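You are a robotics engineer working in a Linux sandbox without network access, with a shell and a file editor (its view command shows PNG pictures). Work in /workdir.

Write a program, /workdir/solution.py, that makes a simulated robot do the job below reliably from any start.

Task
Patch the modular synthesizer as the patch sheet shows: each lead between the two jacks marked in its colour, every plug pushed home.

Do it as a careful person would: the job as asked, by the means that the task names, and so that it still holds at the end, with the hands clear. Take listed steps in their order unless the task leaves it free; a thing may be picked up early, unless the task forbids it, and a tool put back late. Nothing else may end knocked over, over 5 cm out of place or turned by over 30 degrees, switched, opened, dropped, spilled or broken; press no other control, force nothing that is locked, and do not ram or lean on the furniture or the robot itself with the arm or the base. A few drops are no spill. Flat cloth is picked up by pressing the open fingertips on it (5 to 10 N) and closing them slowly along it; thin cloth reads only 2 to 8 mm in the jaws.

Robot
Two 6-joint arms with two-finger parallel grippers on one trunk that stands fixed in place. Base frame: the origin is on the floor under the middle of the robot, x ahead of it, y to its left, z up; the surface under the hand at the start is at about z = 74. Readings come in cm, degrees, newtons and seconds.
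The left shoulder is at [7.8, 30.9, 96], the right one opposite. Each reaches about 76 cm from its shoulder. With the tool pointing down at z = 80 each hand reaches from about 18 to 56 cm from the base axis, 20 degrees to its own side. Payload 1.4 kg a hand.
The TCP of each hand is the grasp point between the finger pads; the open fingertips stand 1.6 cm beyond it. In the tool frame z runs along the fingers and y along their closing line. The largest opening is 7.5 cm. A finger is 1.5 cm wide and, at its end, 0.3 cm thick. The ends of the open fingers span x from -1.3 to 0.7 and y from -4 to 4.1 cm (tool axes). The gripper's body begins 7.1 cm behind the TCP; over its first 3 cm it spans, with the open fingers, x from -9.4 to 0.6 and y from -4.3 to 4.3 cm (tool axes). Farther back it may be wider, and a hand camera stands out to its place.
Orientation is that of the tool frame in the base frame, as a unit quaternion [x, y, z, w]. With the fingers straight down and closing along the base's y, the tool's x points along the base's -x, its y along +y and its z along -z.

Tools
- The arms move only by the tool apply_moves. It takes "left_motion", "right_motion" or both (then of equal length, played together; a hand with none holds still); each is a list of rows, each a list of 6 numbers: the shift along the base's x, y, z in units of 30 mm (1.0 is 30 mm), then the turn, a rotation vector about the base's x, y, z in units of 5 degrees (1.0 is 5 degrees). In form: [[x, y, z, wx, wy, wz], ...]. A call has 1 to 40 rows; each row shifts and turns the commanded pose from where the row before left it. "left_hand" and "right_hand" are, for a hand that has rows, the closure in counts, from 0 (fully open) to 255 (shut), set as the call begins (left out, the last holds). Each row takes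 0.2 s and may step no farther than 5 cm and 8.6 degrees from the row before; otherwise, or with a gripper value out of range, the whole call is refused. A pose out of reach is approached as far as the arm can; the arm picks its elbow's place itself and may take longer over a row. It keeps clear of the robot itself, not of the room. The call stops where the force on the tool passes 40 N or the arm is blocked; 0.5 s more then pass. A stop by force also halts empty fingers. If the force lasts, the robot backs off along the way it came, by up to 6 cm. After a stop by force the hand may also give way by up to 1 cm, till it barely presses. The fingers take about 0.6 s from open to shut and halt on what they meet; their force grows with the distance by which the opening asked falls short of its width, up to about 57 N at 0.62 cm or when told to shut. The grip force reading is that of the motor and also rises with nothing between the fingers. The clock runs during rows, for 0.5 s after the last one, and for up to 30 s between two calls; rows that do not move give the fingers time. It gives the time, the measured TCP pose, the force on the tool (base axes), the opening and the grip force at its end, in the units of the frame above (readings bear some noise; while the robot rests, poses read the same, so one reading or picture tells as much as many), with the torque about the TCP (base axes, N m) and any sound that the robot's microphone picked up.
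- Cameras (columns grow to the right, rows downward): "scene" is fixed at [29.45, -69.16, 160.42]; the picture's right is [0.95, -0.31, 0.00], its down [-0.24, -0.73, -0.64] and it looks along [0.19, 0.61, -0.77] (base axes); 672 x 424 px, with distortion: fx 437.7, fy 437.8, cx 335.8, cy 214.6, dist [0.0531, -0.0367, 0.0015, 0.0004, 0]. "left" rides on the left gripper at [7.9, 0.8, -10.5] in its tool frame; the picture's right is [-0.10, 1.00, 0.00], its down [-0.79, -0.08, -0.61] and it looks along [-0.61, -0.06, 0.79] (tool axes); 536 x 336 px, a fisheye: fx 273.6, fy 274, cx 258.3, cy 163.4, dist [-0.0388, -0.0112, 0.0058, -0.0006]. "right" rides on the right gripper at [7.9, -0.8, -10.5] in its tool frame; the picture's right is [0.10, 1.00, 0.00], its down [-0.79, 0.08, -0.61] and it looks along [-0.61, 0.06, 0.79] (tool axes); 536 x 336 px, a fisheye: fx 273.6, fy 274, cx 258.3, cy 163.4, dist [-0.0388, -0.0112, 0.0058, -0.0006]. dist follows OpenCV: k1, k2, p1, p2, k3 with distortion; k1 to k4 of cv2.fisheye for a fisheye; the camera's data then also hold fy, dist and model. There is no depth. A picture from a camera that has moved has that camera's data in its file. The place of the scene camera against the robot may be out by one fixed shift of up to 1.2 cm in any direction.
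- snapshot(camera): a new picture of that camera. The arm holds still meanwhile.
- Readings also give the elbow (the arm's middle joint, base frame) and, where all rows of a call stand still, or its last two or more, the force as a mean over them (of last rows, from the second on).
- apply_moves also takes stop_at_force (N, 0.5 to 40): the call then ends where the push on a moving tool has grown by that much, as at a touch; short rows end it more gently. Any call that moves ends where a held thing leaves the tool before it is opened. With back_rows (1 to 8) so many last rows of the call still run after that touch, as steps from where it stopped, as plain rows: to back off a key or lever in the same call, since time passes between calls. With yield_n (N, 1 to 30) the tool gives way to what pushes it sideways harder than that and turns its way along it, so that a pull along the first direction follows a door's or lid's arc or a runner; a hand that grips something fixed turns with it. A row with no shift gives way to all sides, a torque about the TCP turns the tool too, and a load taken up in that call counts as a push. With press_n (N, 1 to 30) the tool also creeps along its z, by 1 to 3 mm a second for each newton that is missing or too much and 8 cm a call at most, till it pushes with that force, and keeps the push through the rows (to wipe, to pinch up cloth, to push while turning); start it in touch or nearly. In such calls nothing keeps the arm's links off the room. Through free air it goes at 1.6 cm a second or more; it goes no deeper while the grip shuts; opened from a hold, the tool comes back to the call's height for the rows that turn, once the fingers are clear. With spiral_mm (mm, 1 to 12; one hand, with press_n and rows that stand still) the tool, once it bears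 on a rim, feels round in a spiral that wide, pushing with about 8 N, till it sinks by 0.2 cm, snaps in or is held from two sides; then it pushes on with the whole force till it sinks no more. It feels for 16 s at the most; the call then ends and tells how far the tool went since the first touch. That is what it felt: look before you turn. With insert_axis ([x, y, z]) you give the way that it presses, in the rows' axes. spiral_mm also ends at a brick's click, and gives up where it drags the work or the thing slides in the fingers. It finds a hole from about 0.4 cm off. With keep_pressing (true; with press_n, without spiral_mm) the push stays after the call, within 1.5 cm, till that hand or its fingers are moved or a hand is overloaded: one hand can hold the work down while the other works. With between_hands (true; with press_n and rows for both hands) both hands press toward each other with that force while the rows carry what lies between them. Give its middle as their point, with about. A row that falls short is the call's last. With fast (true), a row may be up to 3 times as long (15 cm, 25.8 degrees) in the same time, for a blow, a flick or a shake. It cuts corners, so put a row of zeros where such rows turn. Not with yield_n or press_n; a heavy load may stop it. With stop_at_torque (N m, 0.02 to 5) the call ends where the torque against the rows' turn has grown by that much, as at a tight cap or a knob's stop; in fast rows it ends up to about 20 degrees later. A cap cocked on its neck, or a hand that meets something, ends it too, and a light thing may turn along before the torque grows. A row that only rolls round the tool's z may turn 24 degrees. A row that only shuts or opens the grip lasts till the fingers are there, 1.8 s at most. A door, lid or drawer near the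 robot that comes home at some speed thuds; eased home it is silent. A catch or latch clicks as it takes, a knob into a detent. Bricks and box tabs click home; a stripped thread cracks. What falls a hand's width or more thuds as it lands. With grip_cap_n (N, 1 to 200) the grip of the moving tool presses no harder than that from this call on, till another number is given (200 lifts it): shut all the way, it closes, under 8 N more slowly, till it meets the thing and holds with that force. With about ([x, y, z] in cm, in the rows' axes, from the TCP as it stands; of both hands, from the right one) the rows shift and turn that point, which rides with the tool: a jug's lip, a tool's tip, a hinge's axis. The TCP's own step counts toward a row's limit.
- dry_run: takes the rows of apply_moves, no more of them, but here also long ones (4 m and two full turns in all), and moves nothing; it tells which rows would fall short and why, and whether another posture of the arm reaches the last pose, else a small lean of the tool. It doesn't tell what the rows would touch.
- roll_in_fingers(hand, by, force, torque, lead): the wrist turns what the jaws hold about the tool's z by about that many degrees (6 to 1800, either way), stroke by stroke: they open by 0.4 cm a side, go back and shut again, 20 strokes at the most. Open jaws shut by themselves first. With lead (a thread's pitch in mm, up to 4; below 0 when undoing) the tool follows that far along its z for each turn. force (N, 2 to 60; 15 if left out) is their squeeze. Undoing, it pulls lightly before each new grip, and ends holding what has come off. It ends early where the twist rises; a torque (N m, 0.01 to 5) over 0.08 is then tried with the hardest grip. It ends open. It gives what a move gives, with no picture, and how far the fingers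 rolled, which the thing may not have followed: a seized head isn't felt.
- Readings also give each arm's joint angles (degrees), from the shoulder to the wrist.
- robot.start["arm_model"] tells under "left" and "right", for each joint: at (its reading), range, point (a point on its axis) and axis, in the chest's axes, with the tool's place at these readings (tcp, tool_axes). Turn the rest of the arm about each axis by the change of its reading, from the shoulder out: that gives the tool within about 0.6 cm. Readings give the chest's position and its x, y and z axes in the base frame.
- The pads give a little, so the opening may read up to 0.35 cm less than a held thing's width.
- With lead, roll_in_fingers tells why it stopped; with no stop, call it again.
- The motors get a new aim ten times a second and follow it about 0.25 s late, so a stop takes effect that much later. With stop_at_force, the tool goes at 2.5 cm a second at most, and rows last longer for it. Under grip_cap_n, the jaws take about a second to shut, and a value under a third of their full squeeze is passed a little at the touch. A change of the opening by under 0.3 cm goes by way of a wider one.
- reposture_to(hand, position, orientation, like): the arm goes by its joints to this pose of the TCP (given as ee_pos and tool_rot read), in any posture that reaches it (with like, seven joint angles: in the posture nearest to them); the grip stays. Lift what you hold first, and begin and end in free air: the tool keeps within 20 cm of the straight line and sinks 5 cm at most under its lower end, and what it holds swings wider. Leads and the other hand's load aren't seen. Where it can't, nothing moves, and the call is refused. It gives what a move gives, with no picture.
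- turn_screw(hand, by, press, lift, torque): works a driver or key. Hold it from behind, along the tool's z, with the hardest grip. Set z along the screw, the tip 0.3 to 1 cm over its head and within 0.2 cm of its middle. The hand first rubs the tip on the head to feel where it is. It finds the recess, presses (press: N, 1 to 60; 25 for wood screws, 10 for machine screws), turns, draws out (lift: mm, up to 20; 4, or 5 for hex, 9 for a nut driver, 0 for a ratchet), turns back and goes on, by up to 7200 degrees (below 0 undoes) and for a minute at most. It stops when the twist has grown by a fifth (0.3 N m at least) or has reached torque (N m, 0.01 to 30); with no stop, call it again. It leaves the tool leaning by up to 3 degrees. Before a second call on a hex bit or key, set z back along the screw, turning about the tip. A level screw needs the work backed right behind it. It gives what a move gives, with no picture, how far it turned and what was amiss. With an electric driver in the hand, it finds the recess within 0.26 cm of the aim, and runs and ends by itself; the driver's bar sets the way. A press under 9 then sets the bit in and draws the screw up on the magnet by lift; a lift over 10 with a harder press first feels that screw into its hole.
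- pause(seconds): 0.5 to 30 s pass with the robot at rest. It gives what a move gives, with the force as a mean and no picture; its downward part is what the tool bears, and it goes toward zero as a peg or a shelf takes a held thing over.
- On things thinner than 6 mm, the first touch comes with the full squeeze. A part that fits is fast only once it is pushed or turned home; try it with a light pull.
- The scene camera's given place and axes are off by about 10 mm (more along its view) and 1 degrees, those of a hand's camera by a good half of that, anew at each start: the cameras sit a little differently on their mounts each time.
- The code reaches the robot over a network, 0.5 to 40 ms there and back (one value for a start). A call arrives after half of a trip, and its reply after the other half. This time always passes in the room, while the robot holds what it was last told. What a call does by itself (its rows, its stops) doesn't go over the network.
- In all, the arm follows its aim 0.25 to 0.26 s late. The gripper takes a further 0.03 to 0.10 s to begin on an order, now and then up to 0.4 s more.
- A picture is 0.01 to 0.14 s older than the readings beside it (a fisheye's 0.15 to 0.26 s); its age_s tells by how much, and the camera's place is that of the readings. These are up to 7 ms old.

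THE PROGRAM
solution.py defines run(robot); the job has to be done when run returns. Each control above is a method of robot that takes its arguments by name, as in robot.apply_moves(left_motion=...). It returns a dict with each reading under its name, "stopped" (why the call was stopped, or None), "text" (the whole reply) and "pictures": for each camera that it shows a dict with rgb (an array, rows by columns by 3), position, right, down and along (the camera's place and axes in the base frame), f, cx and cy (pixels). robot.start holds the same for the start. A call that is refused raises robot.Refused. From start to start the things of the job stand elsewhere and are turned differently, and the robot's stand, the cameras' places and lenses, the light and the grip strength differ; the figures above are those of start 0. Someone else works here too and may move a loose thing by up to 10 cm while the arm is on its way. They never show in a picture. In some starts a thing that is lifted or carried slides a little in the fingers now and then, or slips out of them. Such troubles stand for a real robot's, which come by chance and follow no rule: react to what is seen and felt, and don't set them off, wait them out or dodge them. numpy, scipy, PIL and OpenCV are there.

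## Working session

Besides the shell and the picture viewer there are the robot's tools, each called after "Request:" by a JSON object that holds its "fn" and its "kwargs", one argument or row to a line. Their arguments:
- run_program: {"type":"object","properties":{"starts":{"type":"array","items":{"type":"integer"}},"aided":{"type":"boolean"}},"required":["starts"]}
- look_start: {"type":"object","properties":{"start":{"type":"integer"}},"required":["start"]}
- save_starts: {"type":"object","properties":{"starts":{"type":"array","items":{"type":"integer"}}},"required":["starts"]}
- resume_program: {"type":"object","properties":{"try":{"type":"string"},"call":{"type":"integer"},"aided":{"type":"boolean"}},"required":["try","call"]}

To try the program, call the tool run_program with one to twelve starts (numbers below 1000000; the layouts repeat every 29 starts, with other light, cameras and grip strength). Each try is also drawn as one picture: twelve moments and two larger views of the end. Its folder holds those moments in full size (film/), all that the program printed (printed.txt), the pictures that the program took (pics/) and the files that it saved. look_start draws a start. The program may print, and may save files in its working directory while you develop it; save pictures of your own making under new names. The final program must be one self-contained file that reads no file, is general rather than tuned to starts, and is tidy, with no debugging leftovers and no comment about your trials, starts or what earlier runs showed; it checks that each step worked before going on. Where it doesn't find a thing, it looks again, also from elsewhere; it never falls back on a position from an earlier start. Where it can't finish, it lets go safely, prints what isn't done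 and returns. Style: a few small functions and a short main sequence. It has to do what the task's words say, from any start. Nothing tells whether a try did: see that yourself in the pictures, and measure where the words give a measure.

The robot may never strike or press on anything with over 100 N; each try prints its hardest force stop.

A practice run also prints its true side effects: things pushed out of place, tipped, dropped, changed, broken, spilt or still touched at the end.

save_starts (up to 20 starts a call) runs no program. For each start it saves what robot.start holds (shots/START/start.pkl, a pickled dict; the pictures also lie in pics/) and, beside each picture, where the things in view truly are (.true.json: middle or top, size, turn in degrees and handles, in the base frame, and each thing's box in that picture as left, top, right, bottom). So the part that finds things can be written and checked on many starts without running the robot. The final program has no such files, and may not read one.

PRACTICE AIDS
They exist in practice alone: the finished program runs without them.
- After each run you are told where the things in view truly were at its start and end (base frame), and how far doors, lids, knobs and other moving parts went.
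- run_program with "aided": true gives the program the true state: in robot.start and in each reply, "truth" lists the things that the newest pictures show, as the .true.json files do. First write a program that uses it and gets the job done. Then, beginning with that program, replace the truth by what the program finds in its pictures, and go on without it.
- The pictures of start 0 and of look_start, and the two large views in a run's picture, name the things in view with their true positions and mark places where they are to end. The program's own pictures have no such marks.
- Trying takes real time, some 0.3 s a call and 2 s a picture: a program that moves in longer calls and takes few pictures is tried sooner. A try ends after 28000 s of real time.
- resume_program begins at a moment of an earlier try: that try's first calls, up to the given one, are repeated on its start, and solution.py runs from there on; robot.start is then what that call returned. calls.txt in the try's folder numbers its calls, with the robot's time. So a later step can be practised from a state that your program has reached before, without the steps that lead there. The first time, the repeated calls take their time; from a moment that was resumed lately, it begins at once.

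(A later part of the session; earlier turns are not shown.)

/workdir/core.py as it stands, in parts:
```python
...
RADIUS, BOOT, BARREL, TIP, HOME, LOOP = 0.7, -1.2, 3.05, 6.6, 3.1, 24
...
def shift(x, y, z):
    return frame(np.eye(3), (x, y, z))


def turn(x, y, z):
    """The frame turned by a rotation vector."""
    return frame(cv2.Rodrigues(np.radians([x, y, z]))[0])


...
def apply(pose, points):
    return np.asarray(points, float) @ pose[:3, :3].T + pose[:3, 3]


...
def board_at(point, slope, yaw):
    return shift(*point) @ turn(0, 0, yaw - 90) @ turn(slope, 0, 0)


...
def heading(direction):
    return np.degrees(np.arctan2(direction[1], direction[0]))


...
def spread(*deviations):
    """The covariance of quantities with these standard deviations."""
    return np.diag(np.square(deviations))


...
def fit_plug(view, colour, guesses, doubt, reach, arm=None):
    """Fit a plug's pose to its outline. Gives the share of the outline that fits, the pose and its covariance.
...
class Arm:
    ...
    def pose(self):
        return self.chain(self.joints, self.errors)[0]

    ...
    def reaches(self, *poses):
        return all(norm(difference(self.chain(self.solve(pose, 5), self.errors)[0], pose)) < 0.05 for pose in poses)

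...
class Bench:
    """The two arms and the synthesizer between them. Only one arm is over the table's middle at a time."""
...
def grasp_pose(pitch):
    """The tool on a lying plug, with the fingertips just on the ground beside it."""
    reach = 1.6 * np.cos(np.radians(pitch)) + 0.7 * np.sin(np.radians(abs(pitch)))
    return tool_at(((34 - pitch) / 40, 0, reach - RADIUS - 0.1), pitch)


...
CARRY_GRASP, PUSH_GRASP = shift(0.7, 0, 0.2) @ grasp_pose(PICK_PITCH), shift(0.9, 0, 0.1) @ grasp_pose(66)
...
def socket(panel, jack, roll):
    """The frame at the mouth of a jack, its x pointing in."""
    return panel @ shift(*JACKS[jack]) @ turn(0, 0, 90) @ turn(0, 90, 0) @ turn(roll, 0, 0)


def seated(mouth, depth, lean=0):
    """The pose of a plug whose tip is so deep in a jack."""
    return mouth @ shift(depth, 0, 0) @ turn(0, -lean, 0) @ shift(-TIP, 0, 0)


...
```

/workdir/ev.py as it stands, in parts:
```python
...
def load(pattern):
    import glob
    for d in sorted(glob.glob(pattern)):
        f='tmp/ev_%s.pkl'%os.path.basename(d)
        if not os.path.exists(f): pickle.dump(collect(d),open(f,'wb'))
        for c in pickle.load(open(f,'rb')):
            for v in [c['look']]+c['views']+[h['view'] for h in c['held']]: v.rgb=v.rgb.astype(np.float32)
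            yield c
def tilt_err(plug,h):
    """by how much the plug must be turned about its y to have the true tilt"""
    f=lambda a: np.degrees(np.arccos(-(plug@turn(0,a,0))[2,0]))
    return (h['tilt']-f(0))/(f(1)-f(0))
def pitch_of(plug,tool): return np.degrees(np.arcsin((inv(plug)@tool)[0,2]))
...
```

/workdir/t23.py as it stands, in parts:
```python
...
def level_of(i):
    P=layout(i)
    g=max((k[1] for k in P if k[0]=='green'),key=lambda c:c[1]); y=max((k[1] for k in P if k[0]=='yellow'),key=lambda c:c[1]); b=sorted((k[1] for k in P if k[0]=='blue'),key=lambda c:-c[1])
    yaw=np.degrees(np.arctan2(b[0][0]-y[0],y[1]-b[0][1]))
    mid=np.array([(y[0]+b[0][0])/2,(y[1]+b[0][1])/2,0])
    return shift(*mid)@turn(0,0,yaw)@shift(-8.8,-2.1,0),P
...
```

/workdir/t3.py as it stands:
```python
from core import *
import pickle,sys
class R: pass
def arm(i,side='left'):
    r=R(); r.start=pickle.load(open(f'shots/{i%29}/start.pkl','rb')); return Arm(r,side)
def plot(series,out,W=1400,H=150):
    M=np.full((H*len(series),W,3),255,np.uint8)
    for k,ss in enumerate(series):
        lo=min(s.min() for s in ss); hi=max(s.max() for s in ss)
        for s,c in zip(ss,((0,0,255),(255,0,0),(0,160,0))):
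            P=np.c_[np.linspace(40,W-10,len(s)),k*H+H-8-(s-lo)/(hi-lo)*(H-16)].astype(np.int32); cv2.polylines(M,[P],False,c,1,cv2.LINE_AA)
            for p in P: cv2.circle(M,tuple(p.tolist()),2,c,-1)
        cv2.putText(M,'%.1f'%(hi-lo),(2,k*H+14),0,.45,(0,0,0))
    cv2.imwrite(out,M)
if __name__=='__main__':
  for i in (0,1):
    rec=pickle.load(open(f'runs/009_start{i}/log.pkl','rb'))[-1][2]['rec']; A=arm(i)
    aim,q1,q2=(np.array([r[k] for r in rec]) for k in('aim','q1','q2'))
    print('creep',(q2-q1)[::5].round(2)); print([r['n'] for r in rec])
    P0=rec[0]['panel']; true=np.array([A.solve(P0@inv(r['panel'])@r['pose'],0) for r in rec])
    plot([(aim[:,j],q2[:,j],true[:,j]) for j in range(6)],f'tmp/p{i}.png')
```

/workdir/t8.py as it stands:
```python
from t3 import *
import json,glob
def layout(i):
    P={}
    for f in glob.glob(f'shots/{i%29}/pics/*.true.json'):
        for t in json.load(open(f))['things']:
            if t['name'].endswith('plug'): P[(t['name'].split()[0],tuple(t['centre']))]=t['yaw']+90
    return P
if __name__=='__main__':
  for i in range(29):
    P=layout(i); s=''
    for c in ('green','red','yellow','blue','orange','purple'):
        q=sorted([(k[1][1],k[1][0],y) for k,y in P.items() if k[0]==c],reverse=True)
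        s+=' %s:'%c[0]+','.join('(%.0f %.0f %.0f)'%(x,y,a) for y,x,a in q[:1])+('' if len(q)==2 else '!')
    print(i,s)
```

```bash
cd /workdir; cat t23.py | head -20; cat > t43.py <<'E'
from t23 import *
import pickle
for i in range(29):
    level,P=level_of(i); panel=level@board_at((0,0,80),35,0)
    if panel[0,3]<44.5: continue
    A={s:arm(i,s) for s in('left','right')}
    s='%2d x%.0f y%3.0f yaw%3.0f'%(i,panel[0,3],panel[1,3],heading(level[:,0]))
    for j in (8,9,10,11,12,13,14,15):
        s+=' |%d:'%j
        for lean in (0,5):
            best=None
            for side in ('left','right'):
                a=A[side]; steps=((1,grasp_pose(46),lean),(-5,grasp_pose(46),lean),(3,PUSH_GRASP,0))
                r=next((r for r in range(0,-61*a.outward,-10*a.outward) if a.reaches(*(seated(socket(panel,j,r),d,l)@g for d,g,l in steps))),None)
                if r is not None and (best is None or abs(r)<abs(best[1])): best=(side[0],r)
            s+=' %s%d'%(best[0],abs(best[1])) if best else ' --'
    print(s,flush=True)
E
time python3 t43.py
```

```text
from t8 import *
def level_of(i):
    P=layout(i)
    g=max((k[1] for k in P if k[0]=='green'),key=lambda c:c[1]); y=max((k[1] for k in P if k[0]=='yellow'),key=lambda c:c[1]); b=sorted((k[1] for k in P if k[0]=='blue'),key=lambda c:-c[1])
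    yaw=np.degrees(np.arctan2(b[0][0]-y[0],y[1]-b[0][1]))
    mid=np.array([(y[0]+b[0][0])/2,(y[1]+b[0][1])/2,0])
    return shift(*mid)@turn(0,0,yaw)@shift(-8.8,-2.1,0),P
if __name__=='__main__':
  for i in range(29):
    level,P=level_of(i); panel=level@board_at((0,0,80),35,0); A={s:arm(i,s) for s in('left','right')}
    s='%2d x%.0f y%3.0f a%2.0f '%(i,panel[0,3],panel[1,3],heading(level[:,0]))
    for j in (2,4,11,12,8,10,9,13,5,6,14,15):
        s+=' %d:'%j
        for side in ('left','right'):
            a=A[side]
            r=next((r for r in range(0,-61*a.outward,-5*a.outward) if a.reaches(*(seated(socket(panel,j,r),d)@g for d,g in ((1,grasp_pose(46)),(-7,grasp_pose(46)),(3,PUSH_GRASP))))),None)
            s+=('-' if r is None else str(abs(r)))+'/'
        s=s[:-1]
    for side in ('left','right'):
        a=A[side]; s+=' |'+side[0]
10 x48 y -6 yaw  3 |8: l20 l10 |9: l30 l20 |10: l30 l20 |11: l40 r30 |12: r30 r20 |13: r30 r20 |14: r30 r20 |15: r40 r10
real	0m1.527s
user	0m1.618s
sys	0m0.070s
```

```bash
cd /workdir; python3 - <<'E'
import pickle,numpy as np
P=pickle.load(open('tmp/panels.pkl','rb')); print(type(P))
for k,v in (P.items() if isinstance(P,dict) else enumerate(P)): print(k,np.round(v,1).tolist() if np.ndim(v)<2 else np.round(v[:3,3],1).tolist(),end='; ')
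E
cat t8.py | head -30; ls shots/7/ shots/7/pics; python3 -c "
import json;d=json.load(open('/workdir/shots/7/pics/000_scene.true.json'));print(str(d)[:1500])"
```

```text
<class 'dict'>
0 [-4.0, 40.9, 0.9]; 1 [-1.0, 40.6, 21.0]; 2 [-2.0, 31.0, 14.7]; 3 [5.0, 34.3, 24.6]; 4 [-1.0, 41.5, 10.8]; 5 [5.0, 43.9, 14.1]; 6 [-4.0, 33.1, 25.5]; 7 [-2.0, 48.4, 20.4]; 8 [-4.0, 39.4, 21.0]; 9 [1.0, 44.8, 15.0]; 10 [3.0, 48.1, -5.7]; 11 [5.0, 41.8, 4.2]; 12 [4.0, 47.2, 20.1]; 13 [0.0, 36.4, 25.8]; 14 [1.0, 40.9, 5.4]; 15 [-1.0, 38.8, 6.6]; 16 [1.0, 41.2, 20.1]; 17 [6.0, 52.3, 20.1]; 18 [2.0, 36.1, 14.4]; 19 [3.0, 40.3, 4.2]; 20 [6.0, 47.2, 19.8]; 21 [-3.0, 40.9, 14.1]; 22 [4.0, 36.4, 25.5]; 23 [-4.0, 37.3, 26.1]; 24 [-1.0, 37.3, 15.9]; 25 [7.0, 49.6, 9.0]; 26 [-2.0, 46.3, 10.2]; 27 [-4.0, 45.1, 25.5]; 28 [0.0, 39.1, 25.5]; from t3 import *
import json,glob
def layout(i):
    P={}
    for f in glob.glob(f'shots/{i%29}/pics/*.true.json'):
        for t in json.load(open(f))['things']:
            if t['name'].endswith('plug'): P[(t['name'].split()[0],tuple(t['centre']))]=t['yaw']+90
    return P
if __name__=='__main__':
  for i in range(29):
    P=layout(i); s=''
    for c in ('green','red','yellow','blue','orange','purple'):
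        q=sorted([(k[1][1],k[1][0],y) for k,y in P.items() if k[0]==c],reverse=True)
        s+=' %s:'%c[0]+','.join('(%.0f %.0f %.0f)'%(x,y,a) for y,x,a in q[:1])+('' if len(q)==2 else '!')
    print(i,s)
shots/7/:
pics
start.pkl

shots/7/pics:
000_left.json
000_left.png
000_left.true.json
000_right.json
000_right.png
000_right.true.json
000_scene.json
000_scene.png
000_scene.true.json
{'time_s': 0.0, 'things': [{'name': 'red patch lead', 'centre': [36.5, 54.0, 75.2], 'corners': [[27.4, 52.3, 75.1], [47.4, 51.9, 75.6], [47.4, 56.1, 75.6], [27.4, 55.7, 75.1]], 'top_z': 75.6, 'box': [268, 314, 336, 354]}, {'name': 'red plug', 'centre': [51.1, 56.1, 75.6], 'size': [1.4, 1.4, 7.8], 'yaw': -90.0, 'tilt': 90, 'foot_top_z': [74.9, 76.4], 'box': [246, 315, 269, 328]}, {'name': 'red plug', 'centre': [51.1, 51.9, 75.6], 'size': [1.4, 1.4, 7.8], 'yaw': -90.0, 'tilt': 90, 'foot_top_z': [74.9, 76.3], 'box': [253, 304, 276, 316]}, {'name': 'blue patch lead', 'centre': [35.6, -5.6, 75.2], 'corners': [[26.5, -7.2, 75.1], [46.5, -7.8, 75.6], [46.5, -3.6, 75.6], [26.4, -3.7, 75.1]], 'top_z': 75.6, 'box': [354, 178, 413, 207]}, {'name': 'blue plug', 'centre': [50.2, -3.6, 75.6], 'size': [1.4, 1.4, 7.8], 'yaw': -90.0, 'tilt': 90, 'foot_top_z': [74.9, 76.4], 'box': [335, 179, 355, 188]}, {'name': 'blue plug', 'centre': [50.2, -7.8, 75.6], 'size': [1.4, 1.4, 7.8], 'yaw': -90.0, 'tilt': 90, 'foot_top_z': [74.9, 76.3], 'box': [340, 171, 360, 179]}, {'name': 'yellow patch lead', 'centre': [36.5, 45.6, 75.2], 'corners': [[27.0, 44.3, 75.1], [47.4, 43.5, 75.6], [47.4, 47.7, 75.6], [26.9, 47.0, 75.1]], 'top_z': 75.6, 'box': [282, 292, 349, 330]}, {'name': 'yellow plug', 'centre': [51.1, 47.7, 75.6], 'size': [1.4, 1.4, 7.8], 'yaw': -90.0, 'tilt': 90, 'foot_top_z': [74.9, 76.4], 'box': [260, 293, 283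, 304]}, {'name': 'yellow plug', 'centre': [51.1, 43.5, 75.6], 'size': [1.4, 1.4, 7.8], 
```

```bash
cd /workdir; cat > t43.py <<'E'
from t8 import *
import pickle
PAN=pickle.load(open('tmp/panels.pkl','rb'))
def bench_of(i):
    yaw,x,y=PAN[i]; b=Bench.__new__(Bench); b.level=shift(x,y,0)@turn(0,0,yaw); b.panel=b.level@board_at((0,0,80),35,0)
    b.left,b.right=b.arms=arm(i,'left'),arm(i,'right'); b.busy=b.left; b.places,b.tried,b.plugged,b.home={},[],{},[]; return b
if __name__=='__main__':
  for i in range(29):
    b=bench_of(i); panel=b.panel
    if panel[0,3]<44.5: continue
    s='%2d x%.0f y%3.0f yaw%3.0f'%(i,panel[0,3],panel[1,3],PAN[i][0])
    for j in (2,4,8,9,10,11,12,13,14,15):
        s+=' |%d:'%j
        for lean in (0,5,10):
            best=None
            for a in b.arms:
                steps=((1,grasp_pose(46),lean),(-5,grasp_pose(46),lean+5),(3,PUSH_GRASP,0))
                r=next((r for r in range(0,-61*a.outward,-5*a.outward) if a.reaches(*(seated(socket(panel,j,r),d,l)@g for d,g,l in steps))),None)
                if r is not None and (best is None or abs(r)<abs(best[1])): best=(a.side[0],r)
            s+=' %s%d'%(best[0],abs(best[1])) if best else ' --'
    print(s,flush=True)
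E
time python3 t43.py;  grep -h "] try" runs/02[13]_*/dbg.txt | awk '{print $3}' | sort -n | uniq -c
```

```text
 7 x48 y 20 yaw -2 |2: l0 l0 l0 |4: l0 l0 l0 |8: l60 l40 l0 |9: l55 l0 l0 |10: l45 l0 l0 |11: l30 l5 l0 |12: l30 l10 l0 |13: l30 l15 l0 |14: l30 l20 l0 |15: l30 l25 l15
 9 x45 y 15 yaw  1 |2: l0 l0 l0 |4: l0 l0 l0 |8: l0 l0 l0 |9: l0 l0 l0 |10: l0 l0 l0 |11: l10 l0 l0 |12: l15 l0 l0 |13: l20 l5 l0 |14: l20 l10 l0 |15: r25 l20 r10
10 x48 y -6 yaw  3 |2: l15 l10 l0 |4: r15 r0 r0 |8: l25 l10 l0 |9: l25 l15 l5 |10: l30 l20 l10 |11: r35 r25 r15 |12: r35 r25 r10 |13: r30 r20 r0 |14: r30 r15 r0 |15: r35 r10 r0
12 x47 y 20 yaw  4 |2: l0 l0 l0 |4: l0 l0 l0 |8: l35 l0 l0 |9: l25 l0 l0 |10: l20 l0 l0 |11: l20 l0 l0 |12: l20 l0 l0 |13: l20 l10 l0 |14: l25 l15 l0 |15: l30 l20 l15
17 x52 y 20 yaw  6 |2: l10 l0 l0 |4: l15 l0 l0 |8: l55 l35 l0 |9: l50 l30 l0 |10: l45 l25 l0 |11: l35 l25 l5 |12: l35 l25 l10 |13: l40 l30 l20 |14: l40 l35 l25 |15: l45 l40 l35
20 x47 y 20 yaw  6 |2: l0 l0 l0 |4: l0 l0 l0 |8: l25 l0 l0 |9: l20 l0 l0 |10: l15 l0 l0 |11: l15 l0 l0 |12: l20 l0 l0 |13: l20 l10 l0 |14: l25 l15 l0 |15: l30 l25 l15
25 x50 y  9 yaw  7 |2: l0 l0 l0 |4: l15 l5 l0 |8: l20 l0 l0 |9: l20 l0 l0 |10: l20 l5 l0 |11: l25 l20 l5 |12: l30 l20 l10 |13: l35 l30 l25 |14: l40 l35 l30 |15: l50 r40 r30
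26 x46 y 10 yaw -2 |2: l0 l0 l0 |4: l5 l0 l0 |8: l25 l0 l0 |9: l20 l0 l0 |10: l20 l0 l0 |11: l20 l10 l0 |12: l25 l10 l0 |13: l30 l20 l10 |14: l30 r20 l15 |15: r20 r15 r0
27 x45 y 26 yaw -4 |2: l0 l0 l0 |4: l0 l0 l0 |8: -- l0 l0 |9: -- l0 l0 |10: l50 l0 l0 |11: l10 l0 l0 |12: l10 l0 l0 |13: l10 l0 l0 |14: l10 l0 l0 |15: l15 l0 l0
     95 0
     20 2
     12 4
      3 6
real	0m26.271s
user	0m26.329s
sys	0m0.067s
```

```bash
cd /workdir; cat > t44.py <<'E'
from ev import *
import core,pickle
core.dbg=lambda *a,**k:None
class A: pass
out=[]
for c in load('runs/02[13]_*'):
    for k,h in enumerate(c['held'][:7]):
        if h['true'] is None: continue
        a=A(); a.pose,a.width=h['tool'],h['width']; v=h['view']
        g=[a.pose@inv(CARRY_GRASP)@shift(-al,0,0) for al in (0,-.7,.7,1.4,2.1)]
        s1,p1,_=fit_plug(v,c['colour'],g,spread(1,.08,.3,.5,.7,1),.6,a)
        true=pitch_of(h['plug']@turn(0,tilt_err(h['plug'],h),0),h['tool'])
        tipz=lambda p:apply(inv(h['plug']),apply(p,(TIP,0,0)))
        eye=apply(inv(p1),v.eye)
        out.append((c['run'][-2:],h['n'],c['colour'],k,true,pitch_of(p1,a.pose),s1,pitch_of(h['plug'],a.pose),h['share'],(inv(p1)@a.pose)[0,3],eye[2],eye[1],h['tip'][0]))
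pickle.dump(out,open('tmp/t44.pkl','wb'))
E
time python3 t44.py; python3 - <<'E'
import pickle,numpy as np
O=pickle.load(open('/workdir/tmp/t44.pkl','rb')); X=np.array([o[3:] for o in O])
k,true,p1,s1,p2,s2,al,ez,ey,dep=X.T
for name,m in (('first',k==0),('second',k==1),('later',k>1)):
    print(name,m.sum(),'prior err',np.percentile((p1-true)[m],[0,5,50,95,100]).round(1),'free',np.percentile((p2-true)[m],[0,5,50,95,100]).round(1),'share diff',np.percentile((s2-s1)[m],[0,5,50,95,100]).round(2))
for o in O:
    if o[3]<2 and (abs(o[5]-o[4])>2.5 or o[8]-o[6]>.08): print(o[:4],'true %.1f prior %.1f (%.2f) free %.1f (%.2f) along %.1f eye %.1f %.1f'%o[4:12])
E
```

```text
first 100 prior err [-6.2 -1.8  0.5  1.4  5.6] free [-4.8 -1.4  1.   2.5  3.9] share diff [-0.2  -0.1   0.    0.15  0.39]
second 100 prior err [-6.5 -2.8  0.4  1.2  6.1] free [-6.4 -1.9  0.8  1.9  3.8] share diff [-0.29 -0.09  0.    0.14  0.35]
later 141 prior err [-7.3 -6.   0.3  1.2  5.3] free [-6.1 -4.1  0.8  2.1  6.1] share diff [-0.32 -0.14  0.    0.16  0.35]
('29', 129, 'purple', 0) true 52.1 prior 48.2 (0.38) free 52.0 (0.77) along 0.6 eye 2.3 -0.8
('29', 131, 'purple', 1) true 52.1 prior 48.0 (0.28) free 52.3 (0.60) along 0.5 eye 2.4 -0.6
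('32', 199, 'red', 0) true 47.8 prior 48.7 (0.70) free 49.2 (0.85) along 0.3 eye 2.2 1.1
('33', 418, 'green', 0) true 54.1 prior 48.2 (0.56) free 51.3 (0.60) along -0.3 eye 2.8 0.7
('33', 420, 'green', 1) true 53.6 prior 48.3 (0.67) free 51.5 (0.58) along 0.0 eye 2.7 0.7
('31', 166, 'blue', 1) true 48.2 prior 48.4 (0.79) free 48.7 (0.88) along 0.4 eye 1.6 0.5
('35', 109, 'purple', 0) true 47.9 prior 48.5 (0.75) free 48.8 (0.85) along 0.3 eye 2.3 0.4
('35', 140, 'purple', 0) true 41.3 prior 46.9 (0.69) free 42.7 (0.85) along 0.8 eye 2.2 0.1
('35', 142, 'purple', 1) true 41.9 prior 48.0 (0.34) free 40.3 (0.69) along 0.1 eye 2.2 0.5
('35', 229, 'blue', 0) true 50.4 prior 48.7 (0.78) free 51.5 (0.96) along 1.1 eye 2.4 0.5
('35', 231, 'blue', 1) true 50.4 prior 48.7 (0.78) free 51.4 (0.96) along 1.1 eye 2.4 0.5
('36', 186, 'blue', 0) true 48.1 prior 48.5 (0.62) free 50.2 (0.79) along 0.1 eye 1.4 0.8
('36', 251, 'blue', 0) true 54.5 prior 48.7 (0.59) free 50.5 (0.67) along 0.4 eye 1.0 0.6
('36', 253, 'blue', 1) true 53.1 prior 48.2 (0.66) free 50.9 (0.66) along -0.3 eye 1.2 0.5
('36', 420, 'green', 1) true 48.7 prior 48.7 (0.72) free 48.8 (0.82) along 0.1 eye 1.3 0.7
('46', 203, 'purple', 0) true 54.4 prior 48.6 (0.45) free 54.6 (0.75) along -0.3 eye 3.0 1.3
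('46', 205, 'purple', 1) true 54.9 prior 48.5 (0.56) free 54.8 (0.82) along -0.2 eye 2.7 1.3
('46', 285, 'blue', 0) true 48.3 prior 48.7 (0.66) free 49.7 (0.78) along 0.4 eye 2.5 1.3
('46', 518, 'green', 0) true 50.4 prior 49.1 (0.73) free 51.3 (0.88) along 0.0 eye 2.4 1.4
('46', 520, 'green', 1) true 51.2 prior 48.5 (0.81) free 51.6 (0.94) along -1.0 eye 2.8 1.2
('68', 256, 'purple', 0) true 54.6 prior 48.4 (0.70) free 49.7 (0.72) along -1.1 eye 1.2 -0.9
('68', 258, 'purple', 1) true 54.8 prior 48.4 (0.65) free 48.4 (0.60) along -0.1 eye 1.1 -0.9
('68', 292, 'purple', 1) true 48.8 prior 48.8 (0.49) free 50.3 (0.71) along -0.3 eye 1.1 -1.0
('68', 570, 'green', 0) true 45.7 prior 48.4 (0.72) free 48.9 (0.73) along -0.3 eye 1.5 -0.9
('68', 572, 'green', 1) true 45.5 prior 48.4 (0.49) free 49.3 (0.54) along -0.5 eye 1.5 -0.9
real	0m10.532s
user	0m10.026s
sys	0m0.709s
```

```bash
cd /workdir; sed -e "s/if h\['true'\] is None: continue/pass/; s/true=pitch_of(h\['plug'\]@turn(0,tilt_err(h\['plug'\],h),0),h\['tool'\])/true=np.nan if h['true'] is None else pitch_of(h['plug']@turn(0,tilt_err(h['plug'],h),0),h['tool'])/; s/\[:7\]/[:2]/" t44.py > t44b.py; python3 t44b.py;  python3 - <<'E'
import pickle,numpy as np
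O=pickle.load(open('/workdir/tmp/t44.pkl','rb')); X=np.array([o[3:] for o in O])
k,true,p1,s1,p2,s2,al,ez,ey,dep=X.T; e=np.hypot(ez,ey)
for lo,hi in ((0,1.3),(1.3,1.6),(1.6,2),(2,2.4),(2.4,9)):
    m=(e>lo)&(e<=hi)&~np.isnan(true)
    print(lo,hi,m.sum(),'prior rms %.1f'%np.sqrt(np.mean((p1-true)[m]**2)),np.percentile((p1-true)[m],[0,10,50,90,100]).round(1),'free rms %.1f'%np.sqrt(np.mean((p2-true)[m]**2)),np.percentile((p2-true)[m],[0,10,50,90,100]).round(1))
for o in O:
    if abs(o[7]-o[5])>2.2 and (np.isnan(o[4]) or abs(o[4]-48.2)<1.5): print(o[:4],'true %.1f prior %.1f (%.2f) free %.1f (%.2f) along %.1f eye %.1f %.1f'%o[4:12])
E
```

```text
0 1.3 6 prior rms 3.1 [-5.8 -5.4 -0.4  0.1  0.5] free rms 2.0 [-4.  -3.1  0.1  1.   1.3]
1.3 1.6 32 prior rms 1.8 [-6.4 -0.3  0.6  1.3  1.8] free rms 2.1 [-6.4 -0.2  1.2  2.1  3.9]
1.6 2 44 prior rms 0.9 [-0.4  0.2  0.5  1.4  2.9] free rms 1.4 [-1.9  0.3  1.1  1.8  3.8]
2 2.4 66 prior rms 1.2 [-1.3 -0.1  0.4  1.1  6.1] free rms 1.1 [-2.3 -0.5  0.8  1.5  2.8]
2.4 9 52 prior rms 2.0 [-6.5 -3.7  0.4  1.   1.1] free rms 1.2 [-2.9 -0.1  0.8  1.4  2.8]
('30', 368, 'green', 0) true 48.5 prior 49.5 (0.93) free 46.6 (0.79) along 2.2 eye 2.0 -0.2
('30', 370, 'green', 1) true 49.2 prior 49.4 (0.89) free 47.0 (0.65) along 2.2 eye 2.1 -0.2
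('33', 151, 'blue', 0) true 48.4 prior 49.4 (0.88) free 46.7 (0.76) along 1.3 eye 1.6 -0.1
('33', 153, 'blue', 1) true 48.7 prior 49.2 (0.88) free 46.8 (0.68) along 1.4 eye 1.6 -0.3
('33', 321, 'orange', 0) true nan prior 49.2 (0.92) free 46.0 (0.76) along 1.5 eye 1.6 -0.2
('33', 323, 'orange', 1) true nan prior 49.5 (0.92) free 46.7 (0.76) along 1.6 eye 1.5 -0.3
('35', 58, 'yellow', 0) true 48.7 prior 48.6 (0.81) free 51.5 (0.86) along 0.5 eye 2.4 0.6
('36', 311, 'red', 0) true 47.7 prior 48.3 (0.69) free 51.6 (0.76) along -0.3 eye 1.5 0.4
('36', 313, 'red', 1) true 48.8 prior 48.5 (0.83) free 51.0 (0.88) along -0.3 eye 1.5 0.3
('68', 438, 'orange', 0) true nan prior 48.6 (0.60) free 53.4 (0.76) along 0.2 eye 1.1 -0.9
```

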